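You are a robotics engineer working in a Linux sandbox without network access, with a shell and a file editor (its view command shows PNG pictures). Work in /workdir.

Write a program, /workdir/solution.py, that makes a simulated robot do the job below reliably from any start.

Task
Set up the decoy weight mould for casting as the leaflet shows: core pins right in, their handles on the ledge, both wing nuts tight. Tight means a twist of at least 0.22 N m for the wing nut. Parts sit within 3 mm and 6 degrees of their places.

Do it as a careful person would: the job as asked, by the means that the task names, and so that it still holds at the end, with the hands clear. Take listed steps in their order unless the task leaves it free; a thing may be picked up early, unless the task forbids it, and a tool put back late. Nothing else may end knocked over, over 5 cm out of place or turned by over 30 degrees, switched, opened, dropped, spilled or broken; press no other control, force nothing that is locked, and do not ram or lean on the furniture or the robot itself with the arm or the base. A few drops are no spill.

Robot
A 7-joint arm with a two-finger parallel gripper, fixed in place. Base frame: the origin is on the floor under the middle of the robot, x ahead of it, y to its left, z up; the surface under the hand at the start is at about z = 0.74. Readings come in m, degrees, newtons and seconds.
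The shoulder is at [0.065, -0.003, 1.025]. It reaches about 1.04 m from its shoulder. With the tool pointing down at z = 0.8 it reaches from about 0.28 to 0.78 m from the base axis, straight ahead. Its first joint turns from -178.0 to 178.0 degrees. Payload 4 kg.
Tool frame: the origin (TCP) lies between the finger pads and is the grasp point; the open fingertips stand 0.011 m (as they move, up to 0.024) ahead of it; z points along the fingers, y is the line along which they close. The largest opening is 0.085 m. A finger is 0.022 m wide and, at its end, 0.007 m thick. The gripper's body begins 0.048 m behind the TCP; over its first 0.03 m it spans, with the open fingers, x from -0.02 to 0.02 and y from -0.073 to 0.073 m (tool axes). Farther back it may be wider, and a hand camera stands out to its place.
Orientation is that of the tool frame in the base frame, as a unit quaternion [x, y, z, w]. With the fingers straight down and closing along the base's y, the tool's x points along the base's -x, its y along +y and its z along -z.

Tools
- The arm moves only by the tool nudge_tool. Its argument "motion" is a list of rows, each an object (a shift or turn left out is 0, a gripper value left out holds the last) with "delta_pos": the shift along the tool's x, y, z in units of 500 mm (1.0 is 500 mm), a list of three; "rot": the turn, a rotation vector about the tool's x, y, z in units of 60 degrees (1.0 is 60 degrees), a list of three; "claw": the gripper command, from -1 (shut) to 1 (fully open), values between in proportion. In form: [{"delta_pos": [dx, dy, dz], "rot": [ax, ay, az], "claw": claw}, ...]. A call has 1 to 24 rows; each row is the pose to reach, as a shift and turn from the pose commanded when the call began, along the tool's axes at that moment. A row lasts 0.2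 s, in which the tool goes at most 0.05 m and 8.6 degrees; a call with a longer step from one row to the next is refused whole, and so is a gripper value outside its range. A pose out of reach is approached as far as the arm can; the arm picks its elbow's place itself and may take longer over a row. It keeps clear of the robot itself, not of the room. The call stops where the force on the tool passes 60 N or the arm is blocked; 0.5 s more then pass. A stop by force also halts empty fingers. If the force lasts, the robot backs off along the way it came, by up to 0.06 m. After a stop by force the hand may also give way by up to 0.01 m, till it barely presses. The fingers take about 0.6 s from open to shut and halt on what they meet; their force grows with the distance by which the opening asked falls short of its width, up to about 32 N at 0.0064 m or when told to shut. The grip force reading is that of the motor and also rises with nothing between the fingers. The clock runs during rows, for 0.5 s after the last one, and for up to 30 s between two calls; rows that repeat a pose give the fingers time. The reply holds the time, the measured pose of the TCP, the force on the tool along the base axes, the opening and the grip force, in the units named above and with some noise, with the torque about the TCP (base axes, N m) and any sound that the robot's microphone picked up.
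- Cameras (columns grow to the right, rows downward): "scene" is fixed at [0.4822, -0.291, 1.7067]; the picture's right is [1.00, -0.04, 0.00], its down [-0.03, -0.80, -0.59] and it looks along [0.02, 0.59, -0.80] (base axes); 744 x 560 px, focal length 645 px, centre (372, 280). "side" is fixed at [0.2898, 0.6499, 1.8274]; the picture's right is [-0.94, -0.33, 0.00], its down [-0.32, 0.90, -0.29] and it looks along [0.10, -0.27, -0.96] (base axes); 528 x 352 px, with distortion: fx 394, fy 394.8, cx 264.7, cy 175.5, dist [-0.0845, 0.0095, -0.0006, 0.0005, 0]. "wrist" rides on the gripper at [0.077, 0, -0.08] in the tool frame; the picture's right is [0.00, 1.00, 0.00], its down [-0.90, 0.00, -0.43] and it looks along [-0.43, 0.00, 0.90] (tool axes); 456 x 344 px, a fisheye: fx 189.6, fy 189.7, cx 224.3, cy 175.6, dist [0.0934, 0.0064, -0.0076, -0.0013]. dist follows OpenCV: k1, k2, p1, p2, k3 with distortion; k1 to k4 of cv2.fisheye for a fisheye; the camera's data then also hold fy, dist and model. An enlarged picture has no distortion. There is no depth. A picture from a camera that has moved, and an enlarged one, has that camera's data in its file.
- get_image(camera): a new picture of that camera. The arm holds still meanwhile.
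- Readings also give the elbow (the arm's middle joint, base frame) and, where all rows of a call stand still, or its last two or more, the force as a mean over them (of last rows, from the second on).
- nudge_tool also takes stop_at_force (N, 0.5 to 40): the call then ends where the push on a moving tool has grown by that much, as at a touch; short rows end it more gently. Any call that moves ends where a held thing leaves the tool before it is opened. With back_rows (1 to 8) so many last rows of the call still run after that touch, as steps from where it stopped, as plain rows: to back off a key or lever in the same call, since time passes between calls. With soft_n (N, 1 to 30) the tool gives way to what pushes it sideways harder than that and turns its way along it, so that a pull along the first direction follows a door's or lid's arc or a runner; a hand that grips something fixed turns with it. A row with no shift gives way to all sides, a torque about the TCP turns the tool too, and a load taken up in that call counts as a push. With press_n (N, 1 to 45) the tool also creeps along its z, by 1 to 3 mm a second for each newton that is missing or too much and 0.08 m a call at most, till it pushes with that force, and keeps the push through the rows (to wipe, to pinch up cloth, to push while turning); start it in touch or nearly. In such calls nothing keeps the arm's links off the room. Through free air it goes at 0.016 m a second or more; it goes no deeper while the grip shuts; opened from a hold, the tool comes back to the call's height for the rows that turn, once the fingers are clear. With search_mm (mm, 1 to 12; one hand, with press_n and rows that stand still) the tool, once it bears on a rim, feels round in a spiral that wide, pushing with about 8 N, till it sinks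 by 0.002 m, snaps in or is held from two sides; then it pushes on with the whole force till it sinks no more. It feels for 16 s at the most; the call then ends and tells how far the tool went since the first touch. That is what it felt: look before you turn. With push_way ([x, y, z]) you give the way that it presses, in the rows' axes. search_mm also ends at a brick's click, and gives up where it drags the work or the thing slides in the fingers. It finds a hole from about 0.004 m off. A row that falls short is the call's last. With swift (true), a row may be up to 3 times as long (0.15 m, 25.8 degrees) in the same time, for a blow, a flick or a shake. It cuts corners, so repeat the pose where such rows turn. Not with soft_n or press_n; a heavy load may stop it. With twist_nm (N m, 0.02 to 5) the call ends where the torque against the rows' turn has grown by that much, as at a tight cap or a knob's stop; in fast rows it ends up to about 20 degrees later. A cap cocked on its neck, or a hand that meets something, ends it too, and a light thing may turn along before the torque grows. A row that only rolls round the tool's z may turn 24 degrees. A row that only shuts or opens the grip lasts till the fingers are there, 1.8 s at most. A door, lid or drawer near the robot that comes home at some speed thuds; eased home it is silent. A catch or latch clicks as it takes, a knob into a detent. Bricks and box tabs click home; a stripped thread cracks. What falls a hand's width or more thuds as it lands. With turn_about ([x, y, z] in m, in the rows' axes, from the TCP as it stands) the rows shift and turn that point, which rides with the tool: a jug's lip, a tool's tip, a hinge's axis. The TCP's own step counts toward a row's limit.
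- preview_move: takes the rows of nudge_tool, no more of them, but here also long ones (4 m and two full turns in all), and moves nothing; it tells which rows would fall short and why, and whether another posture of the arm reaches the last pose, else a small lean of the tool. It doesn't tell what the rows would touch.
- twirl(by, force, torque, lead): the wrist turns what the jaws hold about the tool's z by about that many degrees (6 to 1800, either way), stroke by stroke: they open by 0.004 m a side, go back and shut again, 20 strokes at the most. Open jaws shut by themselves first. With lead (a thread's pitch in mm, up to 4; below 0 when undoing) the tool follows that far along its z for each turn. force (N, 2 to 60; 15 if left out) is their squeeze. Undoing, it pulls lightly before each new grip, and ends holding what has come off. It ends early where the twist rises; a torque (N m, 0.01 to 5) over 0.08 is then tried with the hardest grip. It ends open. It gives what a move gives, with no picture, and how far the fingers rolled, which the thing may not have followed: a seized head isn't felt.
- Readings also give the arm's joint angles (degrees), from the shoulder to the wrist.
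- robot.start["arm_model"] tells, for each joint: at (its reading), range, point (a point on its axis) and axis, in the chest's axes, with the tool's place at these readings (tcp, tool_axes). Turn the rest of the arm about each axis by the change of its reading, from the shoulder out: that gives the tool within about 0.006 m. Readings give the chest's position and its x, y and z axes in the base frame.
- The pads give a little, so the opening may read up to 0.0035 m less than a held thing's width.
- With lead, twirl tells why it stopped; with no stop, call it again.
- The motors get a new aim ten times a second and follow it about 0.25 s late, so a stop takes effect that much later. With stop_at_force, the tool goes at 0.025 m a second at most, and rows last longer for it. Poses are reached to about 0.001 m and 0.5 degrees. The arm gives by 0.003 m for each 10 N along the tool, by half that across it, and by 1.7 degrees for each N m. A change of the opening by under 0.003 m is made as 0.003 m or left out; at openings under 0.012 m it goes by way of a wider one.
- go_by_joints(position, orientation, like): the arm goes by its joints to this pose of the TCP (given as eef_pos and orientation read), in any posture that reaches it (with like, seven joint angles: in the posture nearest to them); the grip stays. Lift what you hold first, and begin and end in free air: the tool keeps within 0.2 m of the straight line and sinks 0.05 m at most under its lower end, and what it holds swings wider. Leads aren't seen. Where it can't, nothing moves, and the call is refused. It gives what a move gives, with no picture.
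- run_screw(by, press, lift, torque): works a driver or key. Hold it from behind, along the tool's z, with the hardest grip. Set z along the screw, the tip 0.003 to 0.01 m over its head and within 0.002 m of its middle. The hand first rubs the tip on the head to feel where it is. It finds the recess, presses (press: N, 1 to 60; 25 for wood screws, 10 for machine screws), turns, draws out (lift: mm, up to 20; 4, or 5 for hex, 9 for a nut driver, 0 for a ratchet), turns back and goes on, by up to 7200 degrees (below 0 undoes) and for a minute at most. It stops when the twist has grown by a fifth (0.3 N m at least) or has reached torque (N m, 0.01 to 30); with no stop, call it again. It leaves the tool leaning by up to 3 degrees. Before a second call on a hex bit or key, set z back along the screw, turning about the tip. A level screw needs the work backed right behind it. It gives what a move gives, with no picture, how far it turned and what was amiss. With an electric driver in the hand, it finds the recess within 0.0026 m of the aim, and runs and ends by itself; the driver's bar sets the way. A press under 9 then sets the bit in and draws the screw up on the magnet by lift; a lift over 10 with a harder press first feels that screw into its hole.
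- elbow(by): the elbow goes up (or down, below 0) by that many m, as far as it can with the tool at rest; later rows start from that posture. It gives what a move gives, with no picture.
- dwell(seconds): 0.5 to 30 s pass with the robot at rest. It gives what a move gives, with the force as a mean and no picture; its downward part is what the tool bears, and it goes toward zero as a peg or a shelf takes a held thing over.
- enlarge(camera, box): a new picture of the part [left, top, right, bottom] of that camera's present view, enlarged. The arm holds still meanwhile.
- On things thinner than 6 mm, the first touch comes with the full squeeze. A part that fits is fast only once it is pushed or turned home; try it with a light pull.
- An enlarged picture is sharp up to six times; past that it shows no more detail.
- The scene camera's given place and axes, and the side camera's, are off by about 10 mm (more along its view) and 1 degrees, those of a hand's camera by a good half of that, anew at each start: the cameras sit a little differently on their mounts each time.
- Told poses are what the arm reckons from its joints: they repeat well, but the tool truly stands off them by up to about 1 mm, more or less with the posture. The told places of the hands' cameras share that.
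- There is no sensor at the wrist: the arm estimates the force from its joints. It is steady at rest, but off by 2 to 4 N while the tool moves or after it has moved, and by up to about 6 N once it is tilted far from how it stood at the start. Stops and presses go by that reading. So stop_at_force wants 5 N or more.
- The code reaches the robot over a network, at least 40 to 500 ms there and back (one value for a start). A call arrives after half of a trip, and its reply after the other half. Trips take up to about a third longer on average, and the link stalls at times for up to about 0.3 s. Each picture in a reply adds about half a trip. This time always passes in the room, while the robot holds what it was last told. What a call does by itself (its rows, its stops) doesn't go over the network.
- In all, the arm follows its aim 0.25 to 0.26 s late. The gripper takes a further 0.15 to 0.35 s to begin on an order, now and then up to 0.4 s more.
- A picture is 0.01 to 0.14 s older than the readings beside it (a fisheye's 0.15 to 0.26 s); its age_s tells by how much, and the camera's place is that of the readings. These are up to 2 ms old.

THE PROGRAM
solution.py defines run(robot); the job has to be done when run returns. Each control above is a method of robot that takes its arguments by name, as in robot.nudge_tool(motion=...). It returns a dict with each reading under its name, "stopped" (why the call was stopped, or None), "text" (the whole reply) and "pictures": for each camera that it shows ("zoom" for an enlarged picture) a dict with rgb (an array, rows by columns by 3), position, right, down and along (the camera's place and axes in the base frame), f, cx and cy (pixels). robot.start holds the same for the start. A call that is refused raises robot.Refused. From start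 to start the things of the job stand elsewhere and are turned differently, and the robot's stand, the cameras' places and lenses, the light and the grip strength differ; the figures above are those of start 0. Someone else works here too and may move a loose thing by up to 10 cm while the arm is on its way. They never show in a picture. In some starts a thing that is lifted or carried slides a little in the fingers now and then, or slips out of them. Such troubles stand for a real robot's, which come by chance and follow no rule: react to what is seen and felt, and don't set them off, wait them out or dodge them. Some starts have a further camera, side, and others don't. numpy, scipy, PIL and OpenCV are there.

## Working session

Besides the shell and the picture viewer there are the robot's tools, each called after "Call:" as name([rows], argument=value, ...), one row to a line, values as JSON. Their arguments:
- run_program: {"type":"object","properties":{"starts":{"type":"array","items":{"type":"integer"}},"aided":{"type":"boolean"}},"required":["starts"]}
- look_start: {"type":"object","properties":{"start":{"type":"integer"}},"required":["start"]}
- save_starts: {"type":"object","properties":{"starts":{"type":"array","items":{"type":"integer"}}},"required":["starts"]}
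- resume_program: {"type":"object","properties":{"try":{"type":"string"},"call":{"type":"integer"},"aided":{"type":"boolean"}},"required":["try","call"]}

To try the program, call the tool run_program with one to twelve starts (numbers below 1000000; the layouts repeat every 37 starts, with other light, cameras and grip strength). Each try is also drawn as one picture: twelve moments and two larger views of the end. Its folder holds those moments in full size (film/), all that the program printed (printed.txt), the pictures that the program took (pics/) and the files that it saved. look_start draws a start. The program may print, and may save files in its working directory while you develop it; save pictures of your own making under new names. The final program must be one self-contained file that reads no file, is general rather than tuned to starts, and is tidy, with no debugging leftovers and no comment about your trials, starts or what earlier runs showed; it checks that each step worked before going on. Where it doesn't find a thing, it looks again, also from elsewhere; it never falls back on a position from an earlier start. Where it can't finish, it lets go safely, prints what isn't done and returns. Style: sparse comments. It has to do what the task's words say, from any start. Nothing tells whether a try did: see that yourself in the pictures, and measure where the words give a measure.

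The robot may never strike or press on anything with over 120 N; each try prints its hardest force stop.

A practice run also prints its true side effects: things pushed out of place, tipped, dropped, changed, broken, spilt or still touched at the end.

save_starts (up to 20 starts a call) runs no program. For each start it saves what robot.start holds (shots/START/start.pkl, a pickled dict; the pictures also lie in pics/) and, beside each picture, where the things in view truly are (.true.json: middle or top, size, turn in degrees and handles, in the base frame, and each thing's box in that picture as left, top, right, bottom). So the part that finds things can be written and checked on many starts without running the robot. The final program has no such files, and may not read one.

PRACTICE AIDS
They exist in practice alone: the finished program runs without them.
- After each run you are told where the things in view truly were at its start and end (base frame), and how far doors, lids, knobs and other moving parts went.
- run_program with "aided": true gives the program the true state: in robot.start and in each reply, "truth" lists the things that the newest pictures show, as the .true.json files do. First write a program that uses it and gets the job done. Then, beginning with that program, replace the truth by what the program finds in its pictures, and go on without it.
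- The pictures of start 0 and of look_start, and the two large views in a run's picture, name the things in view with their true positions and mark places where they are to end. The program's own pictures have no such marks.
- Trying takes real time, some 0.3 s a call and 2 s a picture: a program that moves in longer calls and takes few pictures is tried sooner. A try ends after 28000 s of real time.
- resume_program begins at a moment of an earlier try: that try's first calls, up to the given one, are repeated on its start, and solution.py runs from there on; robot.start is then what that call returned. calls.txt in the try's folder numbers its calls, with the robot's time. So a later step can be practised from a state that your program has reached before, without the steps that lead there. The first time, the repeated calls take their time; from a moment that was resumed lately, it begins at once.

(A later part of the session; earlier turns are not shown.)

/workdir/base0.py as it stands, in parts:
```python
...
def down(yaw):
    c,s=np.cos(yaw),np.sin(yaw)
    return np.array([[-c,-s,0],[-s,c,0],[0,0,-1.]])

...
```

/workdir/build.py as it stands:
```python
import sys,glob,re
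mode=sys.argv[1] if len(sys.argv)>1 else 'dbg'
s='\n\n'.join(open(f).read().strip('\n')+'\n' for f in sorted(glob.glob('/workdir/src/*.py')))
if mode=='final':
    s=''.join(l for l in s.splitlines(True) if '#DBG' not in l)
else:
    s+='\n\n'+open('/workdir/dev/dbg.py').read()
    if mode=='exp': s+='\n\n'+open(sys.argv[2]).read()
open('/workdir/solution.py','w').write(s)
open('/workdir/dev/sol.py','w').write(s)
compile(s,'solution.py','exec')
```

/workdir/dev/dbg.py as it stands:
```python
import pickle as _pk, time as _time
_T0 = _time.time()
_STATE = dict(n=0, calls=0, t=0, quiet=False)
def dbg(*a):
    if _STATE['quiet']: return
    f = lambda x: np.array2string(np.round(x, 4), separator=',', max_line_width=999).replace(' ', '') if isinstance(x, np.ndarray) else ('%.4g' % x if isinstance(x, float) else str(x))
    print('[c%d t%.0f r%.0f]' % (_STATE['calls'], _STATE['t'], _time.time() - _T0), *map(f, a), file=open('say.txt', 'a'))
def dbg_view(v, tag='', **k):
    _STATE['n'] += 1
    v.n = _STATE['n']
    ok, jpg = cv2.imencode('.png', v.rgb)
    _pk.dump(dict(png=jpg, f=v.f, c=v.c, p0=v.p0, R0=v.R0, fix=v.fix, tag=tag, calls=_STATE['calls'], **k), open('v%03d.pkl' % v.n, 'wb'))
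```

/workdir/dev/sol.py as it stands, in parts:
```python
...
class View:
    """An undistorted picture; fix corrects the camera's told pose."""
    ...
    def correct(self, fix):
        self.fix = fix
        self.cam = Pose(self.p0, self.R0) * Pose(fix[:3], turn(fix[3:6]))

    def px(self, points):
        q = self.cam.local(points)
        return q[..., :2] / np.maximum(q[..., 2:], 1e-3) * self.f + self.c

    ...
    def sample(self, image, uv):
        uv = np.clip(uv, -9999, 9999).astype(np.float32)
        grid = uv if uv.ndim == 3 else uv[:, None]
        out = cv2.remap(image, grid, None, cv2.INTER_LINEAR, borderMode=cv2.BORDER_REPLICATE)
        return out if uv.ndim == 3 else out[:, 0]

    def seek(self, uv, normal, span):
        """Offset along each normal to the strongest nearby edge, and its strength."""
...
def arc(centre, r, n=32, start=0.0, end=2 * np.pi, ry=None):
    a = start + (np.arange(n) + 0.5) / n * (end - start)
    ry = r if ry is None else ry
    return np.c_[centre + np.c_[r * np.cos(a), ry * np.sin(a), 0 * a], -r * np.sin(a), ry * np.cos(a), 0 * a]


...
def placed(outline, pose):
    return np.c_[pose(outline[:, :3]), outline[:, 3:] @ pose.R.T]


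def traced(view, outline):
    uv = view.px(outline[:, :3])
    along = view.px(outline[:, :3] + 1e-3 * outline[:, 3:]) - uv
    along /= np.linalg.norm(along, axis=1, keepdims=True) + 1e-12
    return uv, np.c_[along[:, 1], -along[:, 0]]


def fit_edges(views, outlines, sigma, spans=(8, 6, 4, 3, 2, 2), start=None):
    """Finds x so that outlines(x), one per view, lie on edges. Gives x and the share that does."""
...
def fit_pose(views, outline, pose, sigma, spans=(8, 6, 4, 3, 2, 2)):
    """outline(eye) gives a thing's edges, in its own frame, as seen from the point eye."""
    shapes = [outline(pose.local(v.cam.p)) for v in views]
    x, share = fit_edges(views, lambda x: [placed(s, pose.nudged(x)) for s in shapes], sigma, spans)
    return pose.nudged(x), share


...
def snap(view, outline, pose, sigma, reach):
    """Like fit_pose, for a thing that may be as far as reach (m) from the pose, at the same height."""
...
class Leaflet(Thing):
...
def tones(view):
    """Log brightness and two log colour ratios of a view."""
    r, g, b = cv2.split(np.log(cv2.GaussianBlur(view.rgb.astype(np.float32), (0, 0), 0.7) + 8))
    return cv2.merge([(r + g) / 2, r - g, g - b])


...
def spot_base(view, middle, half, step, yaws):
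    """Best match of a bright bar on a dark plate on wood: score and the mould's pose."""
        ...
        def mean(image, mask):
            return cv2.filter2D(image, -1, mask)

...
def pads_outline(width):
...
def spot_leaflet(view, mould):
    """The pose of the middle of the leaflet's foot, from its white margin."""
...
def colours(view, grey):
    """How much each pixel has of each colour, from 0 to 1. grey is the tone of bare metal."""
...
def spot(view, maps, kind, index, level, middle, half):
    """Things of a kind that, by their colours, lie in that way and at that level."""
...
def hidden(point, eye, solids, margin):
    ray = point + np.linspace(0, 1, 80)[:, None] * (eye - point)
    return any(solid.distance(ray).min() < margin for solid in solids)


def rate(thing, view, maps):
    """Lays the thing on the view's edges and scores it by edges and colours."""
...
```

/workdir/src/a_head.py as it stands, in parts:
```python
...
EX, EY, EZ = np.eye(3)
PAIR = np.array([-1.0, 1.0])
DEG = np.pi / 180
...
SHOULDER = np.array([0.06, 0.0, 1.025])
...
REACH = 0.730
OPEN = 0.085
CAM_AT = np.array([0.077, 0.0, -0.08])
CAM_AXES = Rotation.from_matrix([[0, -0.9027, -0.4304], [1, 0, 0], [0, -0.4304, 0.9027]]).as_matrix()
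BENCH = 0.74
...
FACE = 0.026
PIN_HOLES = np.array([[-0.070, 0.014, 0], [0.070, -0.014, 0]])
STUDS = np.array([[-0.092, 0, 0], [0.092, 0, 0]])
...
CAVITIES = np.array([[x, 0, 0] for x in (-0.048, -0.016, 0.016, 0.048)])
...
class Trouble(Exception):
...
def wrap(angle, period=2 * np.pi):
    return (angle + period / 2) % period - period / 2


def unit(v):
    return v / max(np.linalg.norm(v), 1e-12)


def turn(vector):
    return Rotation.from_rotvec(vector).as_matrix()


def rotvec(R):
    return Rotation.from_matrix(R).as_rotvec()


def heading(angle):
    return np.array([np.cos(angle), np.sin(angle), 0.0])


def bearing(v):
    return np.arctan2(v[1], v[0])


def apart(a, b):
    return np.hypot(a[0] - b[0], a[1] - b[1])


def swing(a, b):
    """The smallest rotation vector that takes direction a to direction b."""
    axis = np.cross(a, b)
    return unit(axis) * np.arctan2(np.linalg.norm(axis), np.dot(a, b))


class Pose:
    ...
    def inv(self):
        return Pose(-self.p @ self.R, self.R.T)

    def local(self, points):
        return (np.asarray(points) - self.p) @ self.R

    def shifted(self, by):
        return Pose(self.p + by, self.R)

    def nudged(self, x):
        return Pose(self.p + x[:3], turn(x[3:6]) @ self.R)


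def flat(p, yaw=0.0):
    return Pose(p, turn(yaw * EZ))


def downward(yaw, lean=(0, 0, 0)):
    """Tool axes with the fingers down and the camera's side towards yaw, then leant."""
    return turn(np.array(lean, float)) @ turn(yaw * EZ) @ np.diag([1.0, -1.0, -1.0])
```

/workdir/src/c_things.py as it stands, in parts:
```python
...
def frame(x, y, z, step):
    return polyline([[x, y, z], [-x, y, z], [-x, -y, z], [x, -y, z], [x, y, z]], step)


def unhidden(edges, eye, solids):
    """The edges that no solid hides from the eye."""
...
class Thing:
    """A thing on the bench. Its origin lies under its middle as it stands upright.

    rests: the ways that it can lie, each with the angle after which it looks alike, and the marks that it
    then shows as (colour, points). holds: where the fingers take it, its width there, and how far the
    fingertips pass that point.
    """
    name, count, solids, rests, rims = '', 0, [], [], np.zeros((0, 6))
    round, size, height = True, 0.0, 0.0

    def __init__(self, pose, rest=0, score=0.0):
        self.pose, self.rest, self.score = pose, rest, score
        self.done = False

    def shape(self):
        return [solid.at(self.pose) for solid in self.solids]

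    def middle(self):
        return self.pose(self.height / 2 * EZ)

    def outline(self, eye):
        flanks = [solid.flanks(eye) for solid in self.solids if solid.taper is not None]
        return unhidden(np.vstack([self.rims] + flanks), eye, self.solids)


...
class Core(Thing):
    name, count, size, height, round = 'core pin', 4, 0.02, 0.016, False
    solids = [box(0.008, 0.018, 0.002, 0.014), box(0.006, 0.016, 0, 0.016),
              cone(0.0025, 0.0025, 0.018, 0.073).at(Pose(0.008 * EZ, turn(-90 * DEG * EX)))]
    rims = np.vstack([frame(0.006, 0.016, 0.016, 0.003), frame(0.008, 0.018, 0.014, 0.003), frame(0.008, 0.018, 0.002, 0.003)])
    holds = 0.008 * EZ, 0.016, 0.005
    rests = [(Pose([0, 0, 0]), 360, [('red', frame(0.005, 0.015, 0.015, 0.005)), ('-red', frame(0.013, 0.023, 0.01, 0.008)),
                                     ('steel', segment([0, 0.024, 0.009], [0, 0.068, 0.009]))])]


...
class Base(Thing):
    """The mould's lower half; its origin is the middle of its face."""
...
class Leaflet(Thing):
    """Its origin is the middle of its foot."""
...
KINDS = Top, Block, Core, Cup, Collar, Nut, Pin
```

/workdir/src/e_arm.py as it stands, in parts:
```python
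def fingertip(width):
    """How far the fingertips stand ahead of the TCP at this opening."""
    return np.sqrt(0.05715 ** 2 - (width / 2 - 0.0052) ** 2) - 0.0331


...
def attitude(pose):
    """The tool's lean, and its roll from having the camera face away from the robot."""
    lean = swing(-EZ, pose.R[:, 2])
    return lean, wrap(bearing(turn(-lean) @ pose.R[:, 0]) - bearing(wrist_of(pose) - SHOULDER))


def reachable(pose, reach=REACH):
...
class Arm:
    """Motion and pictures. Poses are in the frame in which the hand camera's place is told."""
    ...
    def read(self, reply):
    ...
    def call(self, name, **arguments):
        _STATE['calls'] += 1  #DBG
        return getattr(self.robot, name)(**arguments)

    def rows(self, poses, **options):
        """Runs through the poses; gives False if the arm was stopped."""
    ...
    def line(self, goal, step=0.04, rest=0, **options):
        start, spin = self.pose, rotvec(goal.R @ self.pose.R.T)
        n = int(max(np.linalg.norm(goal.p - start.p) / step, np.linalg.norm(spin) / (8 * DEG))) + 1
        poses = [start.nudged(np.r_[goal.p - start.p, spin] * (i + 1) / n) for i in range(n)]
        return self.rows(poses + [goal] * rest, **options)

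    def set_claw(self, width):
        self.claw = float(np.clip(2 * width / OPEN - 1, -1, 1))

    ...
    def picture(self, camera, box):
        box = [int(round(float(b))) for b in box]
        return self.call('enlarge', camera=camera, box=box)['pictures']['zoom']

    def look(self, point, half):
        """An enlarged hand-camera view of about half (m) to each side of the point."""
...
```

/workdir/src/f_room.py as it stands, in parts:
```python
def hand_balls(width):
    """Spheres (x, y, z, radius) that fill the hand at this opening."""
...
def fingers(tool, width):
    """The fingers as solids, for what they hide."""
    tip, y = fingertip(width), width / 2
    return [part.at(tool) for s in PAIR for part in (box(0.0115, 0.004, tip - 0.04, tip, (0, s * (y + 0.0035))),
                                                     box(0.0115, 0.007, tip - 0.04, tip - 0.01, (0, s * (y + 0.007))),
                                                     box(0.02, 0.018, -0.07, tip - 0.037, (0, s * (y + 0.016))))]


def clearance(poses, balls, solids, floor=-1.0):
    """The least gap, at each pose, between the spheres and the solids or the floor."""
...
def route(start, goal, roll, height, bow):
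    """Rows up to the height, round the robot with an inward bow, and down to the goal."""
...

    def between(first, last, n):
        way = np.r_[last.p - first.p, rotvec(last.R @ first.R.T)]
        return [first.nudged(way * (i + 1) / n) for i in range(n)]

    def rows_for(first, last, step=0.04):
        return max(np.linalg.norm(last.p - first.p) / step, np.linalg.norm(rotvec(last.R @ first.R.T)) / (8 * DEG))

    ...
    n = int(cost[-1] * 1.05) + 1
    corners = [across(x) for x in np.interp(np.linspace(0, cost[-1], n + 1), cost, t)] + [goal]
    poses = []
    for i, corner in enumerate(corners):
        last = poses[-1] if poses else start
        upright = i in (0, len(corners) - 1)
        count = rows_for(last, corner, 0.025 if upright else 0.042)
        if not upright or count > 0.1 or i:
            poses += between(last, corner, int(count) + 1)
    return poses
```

```bash
cd /workdir; cat > src/g_cell.py <<'E'
class Cell:
    """The arm, and what it has seen of the bench."""

    def __init__(self, robot):
        self.arm = Arm(robot)
        self.bench = BENCH
        self.base = self.leaflet = self.grey = None
        self.things = []
        self.held, self.hold = None, None

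    def solids(self, but=None):
        return [solid for thing in self.things if thing not in (but, self.held) for solid in thing.shape()]

    def balls(self, *widths):
        """Spheres that fill the hand and what it holds."""
        balls = [hand_balls(width) for width in widths]
        if self.held is not None:
            points = self.hold(self.held.hull())
            balls.append(np.c_[points, np.full(len(points), 0.001)])
        return np.vstack(balls)

    def level(self, point, but=None):
        """The height of what lies under a point."""
        line = np.array([*point[:2], self.bench]) + np.arange(0, 0.05, 0.0005)[:, None] * EZ
        solids = [s for t in self.things if t is not but and isinstance(t, (Base, Block, Top)) for s in t.shape()]
        return max([self.bench] + [z for solid in solids for z in line[solid.distance(line) < 0, 2]])

    def travel(self, goal, width=None):
        """Goes to the pose by a free way, as low as is safe."""
        arm, solids = self.arm, self.solids()
        balls = self.balls(arm.width, width or arm.width)
        joint = arm.reply['joint angles'][6] * DEG
        roll = joint + wrap(attitude(arm.pose)[1] - joint)
        ends = [arm.pose, goal]
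        margin = min(0.012, clearance(ends, balls, solids).min() - 0.002)
        under = max(pose.p[2] - (pose(balls[:, :3])[:, 2] - balls[:, 3]).min() for pose in ends)
        best = -np.inf, None
        for rise, bow in sorted(itertools.product((0, 0.02, 0.04, 0.07, 0.12), (0, 0.05, 0.1, 0.18, 0.28)), key=sum):
            poses = route(arm.pose, goal, roll, self.bench + 0.04 + under + rise, bow)
            fine = [between(a, b, t) for a, b in zip([arm.pose] + poses, poses) for t in (0.25, 0.5, 0.75, 1)]
            gap = clearance(fine, balls, solids, self.bench).min()
            best = max(best, (gap, poses), key=lambda pair: pair[0])
            if gap >= margin:
                break
        dbg('travel gap', best[0], 'rise', rise, 'bow', bow)  #DBG
        if width is not None:
            arm.set_claw(width)
        if not arm.rows(best[1] + [goal]) and self.held is None:
            raise Trouble('the arm was stopped on its way')

    def viewpoint(self, point, distance, roll=0.0):
        """A free tool pose whose camera sees the point from about straight above, or None."""
        out, solids, balls = bearing(point - SHOULDER), self.solids(), self.balls(OPEN)
        sight = CAM_AT + distance * np.array([-np.sin(12 * DEG), 0, np.cos(12 * DEG)])
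        options = itertools.product((0, 6, 12, 18, 24, 32, 40, 50, 60, -10, -20), (0, 30, -30, 60, -60, 90, -90))
        for lean, extra in sorted(options, key=lambda o: abs(o[0]) + abs(o[1]) / 2):
            R = downward(out + roll + extra * DEG, lean * DEG * np.cross(heading(out), EZ))
            pose = Pose(point - R @ sight, R)
            if (reachable(pose, REACH - 0.005) and abs(attitude(pose)[1]) < 160 * DEG
                    and clearance([pose], balls, solids, self.bench + 0.025)[0] > 0.015):
                return pose
        return None

    def view(self, point, distance, half, roll=0.0):
        for extra in (0, 0.03, 0.07):
            pose = self.viewpoint(point, distance + extra, roll)
            if pose is not None:
                self.travel(pose, OPEN)
                return self.arm.look(point, half)
        return None

    def raise_elbow(self):
        """Takes the plain elbow-up posture, with the camera facing away from the robot."""
        arm = self.arm
        out = bearing(arm.pose.p - SHOULDER)
        goal = Pose(SHOULDER * [1, 1, 0] + 0.42 * heading(out) + (BENCH + 0.3) * EZ, downward(out))
        arm.read(arm.call('go_by_joints', position=goal.p.tolist(), like=[out / DEG, 15, 0, 85, 0, 80, 0],
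                          orientation=Rotation.from_matrix(goal.R).as_quat().tolist()))

    def glimpses(self):
        """Wide views in which to seek the mould: by the fixed camera, then by the hand's from high up."""
        arm = self.arm
        height, width = arm.robot.start['pictures']['scene']['rgb'].shape[:2]
        yield View(arm.picture('scene', [0, 0, width, height]))
        start = bearing(arm.pose.p - SHOULDER)
        for step in (0, -35, 35, -70, 70):
            out = heading(start + step * DEG)
            self.travel(Pose(SHOULDER + 0.45 * out + 0.05 * EZ, downward(bearing(out), 20 * DEG * np.cross(out, EZ))))
            yield arm.look(SHOULDER * [1, 1, 0] + 0.62 * out + BENCH * EZ, 0.4)

    def find_mould(self):
        self.raise_elbow()
        for view in self.glimpses():
            score, pose = spot_base(view, [0.3, 0, BENCH + FACE], 0.75, 0.005, np.arange(0, 360, 7.5) * DEG)
            dbg('base', score, pose.p)  #DBG
            if score < 0.3:
                continue
            base = self.base = Base(pose)
            base.pose, _ = fit_pose([view], base.outline, pose, [0.005, 0.005, 0, 0, 0, 0.08], (4, 3, 2, 2))
            score, foot = spot_leaflet(view, base.pose)
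            foot = base.pose.inv() * foot if score > 0.2 else flat([0, 0.14, -FACE])
            self.leaflet = Leaflet(base.pose * foot)
            self.things = [base, self.leaflet]
            base.done = self.leaflet.done = True
            if self.calibrate(foot):
                return
        raise Trouble('the mould was not found')

    def calibrate(self, foot):
        """Finds the mould's pose and the hand camera's error from views of the mould and of the finger pads."""
        arm, base, guess, views, found = self.arm, self.base, self.base.pose, [], []
        sigma = np.array([0.005] * 3 + [0.01] * 3 + [0.05, 0.05, 0.002, 0.001, 0.001, 0.1])
        marks = base.outline(EZ)[::8, :3]

        def misfit(x):
            for v in views:
                v.correct(x[:6])
            points = guess.nudged(x[6:])(marks)
            return np.concatenate([x / sigma] + [(v.px(points) - uv).ravel() for v, uv in zip(views, found)])

        def adopt(x):
            arm.fix, base.pose = x[:6], guess.nudged(x[6:])
            self.leaflet.pose, self.bench = base.pose * foot, base.pose.p[2] - FACE

        for distance, roll in ((0.25, 0), (0.19, -80), (0.19, 80), (0.17, 0)):
            view = self.view(base.pose.p, distance, 0.125 if views else 0.16, roll * DEG)
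            if view is None:
                continue
            yaws = bearing(base.pose.R[:, 0]) + np.arange(-9, 10, 1.5) * DEG
            start = base.pose if views else spot_base(view, base.pose.p, 0.22, 0.002, yaws)[1]
            fits = [snap(view, base.outline, start.shifted(rise * EZ), [0.004, 0.004, 0.006, 0.01, 0.01, 0.02], 0.014)
                    for rise in (0, -0.007, 0.007)]
            pose, share = max(fits, key=lambda fit: fit[1])
            dbg('base view', [round(f[1], 2) for f in fits], pose.p)  #DBG
            if share > 0.5:
                views.append(view)
                found.append(view.px(pose(marks)))
                x = least_squares(misfit, np.zeros(12), x_scale=sigma).x
                adopt(x)
            elif not views:
                return False
        if len(views) < 3:
            return False
        face = base.pose(frame(0.1, 0.021, 0, 0.01)[:, :3])
        self.grey = np.median(views[-1].sample(tones(views[-1]), views[-1].px(face)), 0)
        arm.grip(0.026)
        hand = arm.look(arm.pose([0.011, 0, 0.003]), 0.03)
        pads = placed(pads_outline(arm.width), hand.tool)
        shapes = [base.outline(base.pose.local(v.cam.p)) for v in views]

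        def outlines(x):
            for v in views + [hand]:
                v.correct(x[:6])
            return [placed(s, guess.nudged(x[6:])) for s in shapes] + [pads]

        best = 0.5, x
        for rise in (0, -0.0015, 0.0015, -0.003, 0.003):
            start = x + np.r_[-rise * CAM_AXES[2], 0, 0, 0, 0, 0, rise, 0, 0, 0]
            y, _ = fit_edges(views + [hand], outlines, sigma, (6, 4, 3, 2, 2), start)
            offset, strength = hand.seek(*traced(hand, pads), 3)
            best = max(best, (np.mean((np.abs(offset) < 1.5) & (strength > 3)), y), key=lambda pair: pair[0])
            dbg('fix', best[0], np.round(y * 1e3, 1))  #DBG
            if best[0] > 0.8:
                break
        adopt(best[1])
        return True

    def stations(self):
        """Points of the bench over which to look, in the order of a round that begins near the mould."""
        mould, order = self.base.pose, [self.arm.pose.p]
        points = mould([[x, y, -FACE] for y in (-0.16, 0.06, 0.28, -0.38) for x in np.arange(-3, 4) * 0.22])
        sheet = self.leaflet.pose.local(points)
        points = [p for p, q in zip(points, sheet) if 0.2 < apart(p, SHOULDER) < 1.05
                  and (q[1] < 0.02 or abs(q[0]) > Leaflet.half)]
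        while points:
            points.sort(key=lambda p: apart(p, order[-1]) + 2 * max(apart(p, mould.p), 0.3)
                        + (abs(mould.local(p)[1] + 0.05) > 0.2))
            order.append(points.pop(0))
        return order[1:]

    def loose(self, kind):
        return [thing for thing in self.things if isinstance(thing, kind) and not thing.done]

    def missing(self, kind):
        return kind.count - sum(isinstance(thing, kind) and thing.done for thing in self.things)

    def scan(self, view, middle, half):
        """Brings the list of loose things up to date from a view; gives those that it shows."""
        maps, eye, fresh = colours(view, self.grey), view.cam.p, []
        cover = fingers(view.tool, self.arm.width) + [s for thing in self.things if thing.done for s in thing.shape()]
        for kind in KINDS:
            found = []
            for index in range(len(kind.rests) if self.missing(kind) else 0):
                for thing in spot(view, maps, kind, index, self.bench, middle, 1.4 * half):
                    around = view.px(arc(thing.middle(), 1.3 * kind.size + 0.012, 24)[:, :3])
                    around = around[view.inside(around)]
                    if (len(around) >= 8 and view.sample(maps['wood'], around).mean() > 0.4
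                            and not hidden(thing.middle(), eye, cover, 0.004)):
                        self.settle(thing, eye)
                        rate(thing, view, maps)
                        found.append(thing)
            for old in self.loose(kind):
                if view.inside(view.px(old.middle()), 45) and not hidden(old.middle(), eye, cover, 0.004):
                    old.score = 0
            for thing in sorted(found, key=lambda t: 0.1 * t.rest - t.score):
                twins = [t for t in self.loose(kind) if apart(t.middle(), thing.middle()) < max(0.018, 1.5 * kind.size)]
                if thing.score < 1.15 or hidden(thing.middle(), eye, cover, 0.002) or any(t in fresh for t in twins):
                    continue
                if kind is not Block:
                    cover += thing.shape()
                if all(twin.score < thing.score for twin in twins):
                    self.things = [t for t in self.things if t not in twins] + [thing]
                    fresh.append(thing)
            self.things = [t for t in self.things if t.done or t.score]
        dbg('scan', view.n, [(t.name, t.rest, np.round(t.parts, 2).tolist(), _err(self, t)) for t in fresh])  #DBG
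        return fresh

    def settle(self, thing, eye):
        """Slides a thing along its line of sight onto what it lies on."""
        if isinstance(thing, (Top, Block)):
            return
        rise = self.level(thing.middle()) - self.bench
        if rise and not thing.rest and isinstance(thing, (Pin, Cup)):
            rise -= 0.009
        sight = eye - thing.pose(thing.height * EZ)
        thing.pose = thing.pose.shifted(sight * rise / sight[2])

    def survey(self, kinds, near=()):
        """Looks over the bench, first at the points near, till enough things of these kinds are known."""
        for point in [*near, *self.stations()]:
            if all(sum(t.score > 1.35 for t in self.loose(kind)) >= self.missing(kind) for kind in kinds):
                return
            point = np.array([*point[:2], self.bench])
            view = self.view(point, 0.3, 0.15)
            if view is not None:
                self.scan(view, point, 0.15)

    def find(self, kind, near):
        """A loose thing of the kind, freshly seen from close above, and that view."""
        half = max(0.075, 2.2 * kind.size)
        for search in range(3):
            for attempt in range(6):
                if not self.loose(kind):
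                    break
                guess = min(self.loose(kind), key=lambda t: apart(t.middle(), near) - min(t.score, 1.35) * 5)
                near = guess.middle()
                self.things.remove(guess)
                view = self.view(near, max(0.18, 1.6 * half), half)
                seen = [t for t in self.scan(view, near, half) if isinstance(t, kind) and t.score > 1.25] if view else []
                for thing in seen:
                    if apart(thing.middle(), near) < 0.03:
                        return thing, view
                self.survey([kind], [near] + list(arc(near, 0.1, 4)[:, :3]))
            self.survey([kind], [near])
        raise Trouble(f'a {kind.name} was not found')
E
python3 - <<'E'
s=open('/workdir/src/a_head.py').read()
s=s.replace('''def flat(p''','''def between(a, b, share):
    return a.nudged(np.r_[b.p - a.p, rotvec(b.R @ a.R.T)] * share)


def flat(p''')
open('/workdir/src/a_head.py','w').write(s)
s=open('/workdir/src/f_room.py').read()
a=s.index("    def between(first"); b=s.index("    def rows_for")
s=s[:a]+s[b:]
s=s.replace("poses += between(last, corner, int(count) + 1)","poses += [between(last, corner, k / int(count + 1)) for k in range(1, int(count + 2))]")
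open('/workdir/src/f_room.py','w').write(s)
s=open('/workdir/src/e_arm.py').read()
s=s.replace("""        start, spin = self.pose, rotvec(goal.R @ self.pose.R.T)
        n = int(max(np.linalg.norm(goal.p - start.p) / step, np.linalg.norm(spin) / (8 * DEG))) + 1
        poses = [start.nudged(np.r_[goal.p - start.p, spin] * (i + 1) / n) for i in range(n)]
        return self.rows(poses + [goal] * rest, **options)""","""        start = self.pose
        n = int(max(np.linalg.norm(goal.p - start.p) / step, np.linalg.norm(rotvec(goal.R @ start.R.T)) / (8 * DEG))) + 1
        return self.rows([between(start, goal, (i + 1) / n) for i in range(n)] + [goal] * rest, **options)""")
open('/workdir/src/e_arm.py','w').write(s)
s=open('/workdir/src/c_things.py').read()
s=s.replace('''    def outline(self, eye):
        flanks''','''    def hull(self):
        """Points all over the thing's outside."""
        return np.vstack([self.rims[::3, :3]] + [solid.pose(solid.half * corner) for solid in self.solids[1:]
                                                 for corner in itertools.product(PAIR, repeat=3) if solid.taper in (None, 0)])

    def outline(self, eye):
        flanks''',1)
open('/workdir/src/c_things.py','w').write(s)
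E
cat >> dev/dbg.py <<'E'
def _err(cell, t):
    T = [u for u in (cell.arm.robot.start.get('truth') or []) if u['name'] == t.name]
    m = t.pose([0, .0275, .008]) if isinstance(t, Core) else t.middle()
    if not T: return np.round(m, 3).tolist()
    return np.round(min((m - u['centre'] for u in T), key=np.linalg.norm) * 1e3, 1).tolist()
def _truth(cell, t):
    """True pose of the nearest same-named thing, relative to the believed one."""
    T = [u for u in (cell.arm.last.get('truth') or []) if u['name'] == t.name]
    m = t.pose([0, .0275, .008]) if isinstance(t, Core) else t.middle()
    if not T: return ''
    u = min(T, key=lambda u: np.linalg.norm(m - u['centre']))
    return 'truth', np.round((u['centre'] - m) * 1e3, 1).tolist(), u['yaw'], u['tilt']
E
python3 - <<'E'
s=open('/workdir/src/e_arm.py').read()
s=s.replace("""        return getattr(self.robot, name)(**arguments)""","""        self.last = getattr(self.robot, name)(**arguments); return self.last  #DBG
        return getattr(self.robot, name)(**arguments)""")
open('/workdir/src/e_arm.py','w').write(s)
E
cat > src/h_job.py <<'E'
LEANS = np.array([0, 4, -4, 8, -8, 13, -13, 18, -18, 24, -22, 30, 37, 44, 52]) * DEG


class Handler(Cell):
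    """Picks things up and sets them down."""

    def grips(self, thing, lean):
        """Tool poses that hold the thing where it lies, leant about the closing line with the camera upward."""
        point, width, past = thing.holds
        point = thing.pose(point)
        if thing.round and not thing.rest:
            yaws = np.arange(0, 360, 15) * DEG
        else:
            yaws = bearing(thing.pose.R[:, 2 if thing.rest else thing.axis]) + np.array([0, np.pi])
        side = 0 if thing.rest else -0.0066 * np.clip(lean / (25 * DEG), -1, 1)
        low = max(point[2] - past, self.level(point, thing) + 0.001)
        anchor = np.array([*point[:2], low + (0.011 - abs(side)) * abs(np.sin(lean))])
        axes = [downward(yaw) @ turn(lean * EY) for yaw in yaws]
        return [Pose(anchor - R @ [side, 0, fingertip(width)], R) for R in axes]

    def ranked(self, poses, thing, slack, rise):
        """The poses that the hand can come down to from that high, opened by slack, as (cost, index)."""
        width = thing.holds[1]
        usable = [i for i, pose in enumerate(poses) if abs(attitude(pose)[1]) < 155 * DEG
                  and all(reachable(pose.shifted(z * EZ), REACH - 0.006) for z in (0, rise))]
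        if not usable:
            return []
        balls, solids = np.vstack([hand_balls(width), hand_balls(width + slack)]), self.solids(thing)
        gaps = np.min([clearance([poses[i].shifted(z * EZ) for i in usable], balls, solids, self.bench - 0.006)
                       for z in np.linspace(0, rise, 4)], 0)
        lowest = clearance([poses[i] for i in usable], balls[balls[:, 3] > 0.01], [], self.bench)
        return sorted((0.002 / gap + 0.2 * attitude(poses[i])[1] ** 2, i)
                      for i, gap in zip(usable, np.minimum(gaps, lowest - 0.004)) if gap > 0.0005)

    def plan(self, thing, goals, rise, leans=LEANS):
        """A grip that suits both the thing as it lies and one of the goals: the grip, its slack and the goal."""
        for lean in leans:
            grips = self.grips(thing, lean)
            for slack in (0.018, 0.011, 0.006):
                options = []
                for cost, i in self.ranked(grips, thing, slack, 0.04)[:1 if len(grips) > 2 else 2]:
                    inside = thing.pose.inv() * grips[i]
                    places = self.ranked([goal * inside for goal in goals], thing, 0.005, rise)
                    options += [(cost + more, i, j) for more, j in places[:1]]
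                if options:
                    cost, i, j = min(options)
                    dbg('plan', thing.name, 'lean', lean / DEG, 'slack', slack, 'cost', cost)  #DBG
                    return grips[i], slack, goals[j]
        return None

    def seen(self, view, thing, but=None):
        """The thing's edges, in the base frame, that the view shows."""
        edges = placed(thing.outline(thing.pose.local(view.cam.p)), thing.pose)
        edges = edges[view.inside(view.px(edges[:, :3]), 3)]
        cover = fingers(view.tool, self.arm.width) + self.solids(thing)
        if self.held not in (None, thing):
            cover += self.held.shape()
        return unhidden(edges, view.cam.p, cover)

    def pick(self, thing, above, grip, slack):
        """Takes the thing, which the view above shows. False if it is no longer there or isn't caught."""
        arm, width = self.arm, thing.holds[1]
        inside = thing.pose.inv() * grip
        self.travel(grip.shifted(0.04 * EZ), max(width + slack, 0.045))
        view = arm.look(thing.middle(), max(0.035, 1.9 * thing.size))
        shapes = [placed(self.seen(v, thing), thing.pose.inv()) for v in (above, view)]
        turning = 0.03 if thing.rests[thing.rest][1] else 0
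        start, share = snap(view, lambda eye: shapes[1], thing.pose, [0.001, 0.001, 0, 0, 0, turning], 0.004)
        x, both = fit_edges([above, view], lambda x: [placed(s, thing.pose.nudged(x)) for s in shapes],
                            [0.001, 0.001, 0.002, 0, 0, turning], (10, 8, 6, 4, 3, 2))
        dbg('standoff', view.n, thing.name, 'snap', np.round((start.p - thing.pose.p) * 1e3, 2), share, 'both', np.round(x * 1e3, 2), both, _truth(self, thing))  #DBG
        if share < 0.2:
            return False
        thing.pose = thing.pose.nudged(x)
        grip = thing.pose * inside
        arm.set_claw(width + slack)
        arm.line(grip.shifted(0.022 * EZ), rest=1)
        if not arm.line(grip, 0.006, rest=1, stop_at_force=8):
            arm.line(grip.shifted(0.04 * EZ), 0.02)
            return False
        self.hold = arm.pose.inv() * thing.pose
        arm.grip(0)
        dbg('gripped', arm.width, 'off', np.round(grip.local(arm.pose.p) * 1e3, 2))  #DBG
        if not width - 0.0045 < arm.width < width + 0.002:
            arm.grip(width + slack)
            arm.line(grip.shifted(0.04 * EZ), 0.02)
            return False
        self.hold = centred(self.hold, thing)
        self.held, self.squeezed = thing, arm.width
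        self.in_hand()
        arm.line(arm.pose.shifted(0.04 * EZ), 0.01)
        self.in_hand()
        return True

    def in_hand(self):
        arm, thing = self.arm, self.held
        thing.pose = arm.pose * self.hold
        view = arm.look(thing.middle(), max(0.028, 1.9 * thing.size))
        pivot = Pose(self.hold(thing.holds[0]))
        edges = placed(self.seen(view, thing), (view.tool * pivot).inv())
        x, share = fit_edges([view], lambda x: [placed(edges, view.tool * pivot.nudged(x))],
                             [0.002, 0.0005, 0.002, 0.01, 0.06, 0.01], (12, 10, 8, 6, 4, 3, 2))
        dbg('in hand', view.n, thing.name, np.round(x[:3] * 1e3, 2), np.round(x[3:] / DEG, 1), share, _truth(self, thing))  #DBG
        dbg_mark(view, placed(edges, view.tool * pivot.nudged(x)))  #DBG

    def sight(self, point):
        """How far the mould stands off its reckoned place, as seen from where the hand is now."""
        view = self.arm.look((point + self.base.pose.p) / 2, 0.11)
        edges = np.vstack([self.seen(view, thing) for thing in self.things if thing.done and thing is not self.leaflet])
        here = Pose(point)
        edges = placed(edges, here.inv())
        x, share = fit_edges([view], lambda x: [placed(edges, here.nudged(x))], [0.001] * 3 + [0.002] * 3, (5, 4, 3, 2, 2))
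        dbg('sight', view.n, np.round(x * 1e3, 2), share)  #DBG
        dbg_mark(view, placed(edges, here.nudged(x)))  #DBG
        return x[:3]

    def let_go(self, rise=0.04):
        arm, thing = self.arm, self.held
        thing.pose, self.held = arm.pose * self.hold, None
        arm.grip(thing.holds[1] + 0.005)
        arm.line(arm.pose.shifted(rise * EZ), 0.01)


def centred(hold, thing):
    """A thing's pose in the tool once the fingers have drawn it to their middle and squared it."""
    point = hold(thing.holds[0])
    if thing.round:
        axis = hold.R[:, 2]
        R = turn(swing(axis, unit(axis * [1, 0, 1]))) @ hold.R
    else:
        across = hold.R[:, 1 - thing.axis]
        R = turn(swing(across, np.sign(across[1]) * EY)) @ hold.R
    return Pose(point * [1, 0, 1] - R @ thing.holds[0], R)
E
python3 - <<'E'
s=open('/workdir/src/c_things.py').read()
s=s.replace("round, size, height = True, 0.0, 0.0","round, axis, size, height = True, 0, 0.0, 0.0")
s=s.replace("name, count, size, height, round = 'core pin', 4, 0.02, 0.016, False","name, count, size, height, round, axis = 'core pin', 4, 0.02, 0.016, False, 1")
open('/workdir/src/c_things.py','w').write(s)
E
cat >> dev/dbg.py <<'E'
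def dbg_mark(v, edges):
    _pk.dump(edges, open('e%03d.pkl' % v.n, 'wb'))
E
cat > dev/e3.py <<'E'
def run(robot):
    c=Handler(robot); c.find_mould(); arm=c.arm
    c.survey([k for k in KINDS if k is not Block])
    M=c.base.pose
    spins=lambda p,step:[M*flat(p,a*DEG) for a in range(0,360,step)]
    jobs=[(Pin,spins(h-.014*EZ,15),.014) for h in PIN_HOLES]+[(Core,spins(h+[0,-.0447,-.008],360),.008) for h in CAVITIES]+[(Top,spins([0,0,0],180),.038)]+[(Collar,spins(s+.022*EZ,15),.016) for s in STUDS]+[(Nut,spins(s+.030*EZ,15),.008) for s in STUDS[:1]]
    for kind,goals,entry in jobs:
        for attempt in range(3):
            t,view=c.find(kind,goals[0].p)
            plan=c.plan(t,goals,entry+.008)
            if plan is None: dbg('no plan'); return
            grip,slack,goal=plan
            if c.pick(t,view,grip,slack): break
        else: return
        tool=goal*c.hold.inv()
        c.travel(tool.shifted((entry+.006)*EZ))
        c.in_hand()
        tool=tool.shifted(c.sight(goal.p))
        arm.line(tool.shifted((entry+.002)*EZ),.002,rest=1)
        arm.line(tool.shifted(-(.006 if kind is Pin else .001)*EZ),.002,stop_at_force=7)
        dbg('down',np.round(goal.local((arm.pose*c.hold).p)*1e3,2))
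        if kind is Nut: return
        c.let_go(); t.done=True
        v=arm.look(t.middle(),max(.035,1.9*t.size)); dbg('after',v.n,_truth(c,t))
E
python3 build.py exp dev/e3.py
```

```text
(no output)
```

Call:
run_program(starts=[5], aided=true)

```text
start 5: the program ran to its end; ended at 307 s after 223 calls; force stops 0; side effects: mould nut0 is still touched; picture: runs/008_start5/film.png
truly, at the start (base frame, m): guide pin middle [0.315, 0.512, 0.76], turned -45.0 degrees; guide pin middle [0.373, 0.381, 0.756], turned -4.0 degrees; core pin middle [0.18, 0.447, 0.748], turned 144.0 degrees; pouring cup middle [0.138, 0.538, 0.755], turned -96.0 degrees; core pin middle [0.177, 0.377, 0.748], turned -44.0 degrees; pouring cup middle [0.616, 0.351, 0.755], turned -166.0 degrees; core pin middle [0.253, 0.328, 0.748], turned -42.0 degrees; pouring cup middle [0.33, 0.653, 0.755], turned 22.0 degrees; core pin middle [0.36, 0.167, 0.748], turned -126.0 degrees; pouring cup middle [0.316, 0.433, 0.755], turned -72.0 degrees; mould top middle [0.723, 0.036, 0.751], turned 152.0 degrees; brass collar middle [0.557, 0.088, 0.744], turned 22.0 degrees; brass collar middle [0.513, 0.143, 0.744], turned 16.0 degrees; wing nut middle [0.477, 0.025, 0.75], turned -122.0 degrees; wing nut middle [0.686, -0.085, 0.75], turned 174.0 degrees; pin block middle [0.366, 0.492, 0.746], turned -45.0 degrees
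truly, at the end (base frame, m): guide pin middle [0.577, 0.223, 0.766], turned -70.0 degrees; guide pin middle [0.498, 0.342, 0.766], turned -44.0 degrees; core pin middle [0.511, 0.211, 0.759], turned -138.0 degrees; pouring cup middle [0.138, 0.538, 0.755], turned -96.0 degrees; core pin middle [0.567, 0.426, 0.748], turned -125.0 degrees; pouring cup middle [0.625, 0.379, 0.751], turned 140.0 degrees; core pin middle [0.512, 0.28, 0.767], turned -49.0 degrees; pouring cup middle [0.33, 0.653, 0.755], turned 22.0 degrees; core pin middle [0.492, 0.305, 0.766], turned -45.0 degrees; pouring cup middle [0.316, 0.433, 0.755], turned -72.0 degrees; mould top middle [0.632, 0.304, 0.751], turned -42.0 degrees; brass collar middle [0.602, 0.219, 0.77], turned 60.0 degrees; brass collar middle [0.472, 0.348, 0.77], turned 47.0 degrees; wing nut middle [0.472, 0.348, 0.813], turned -127.0 degrees; wing nut middle [0.686, -0.085, 0.75], turned 174.0 degrees; pin block middle [0.366, 0.492, 0.746], turned -45.0 degrees
```

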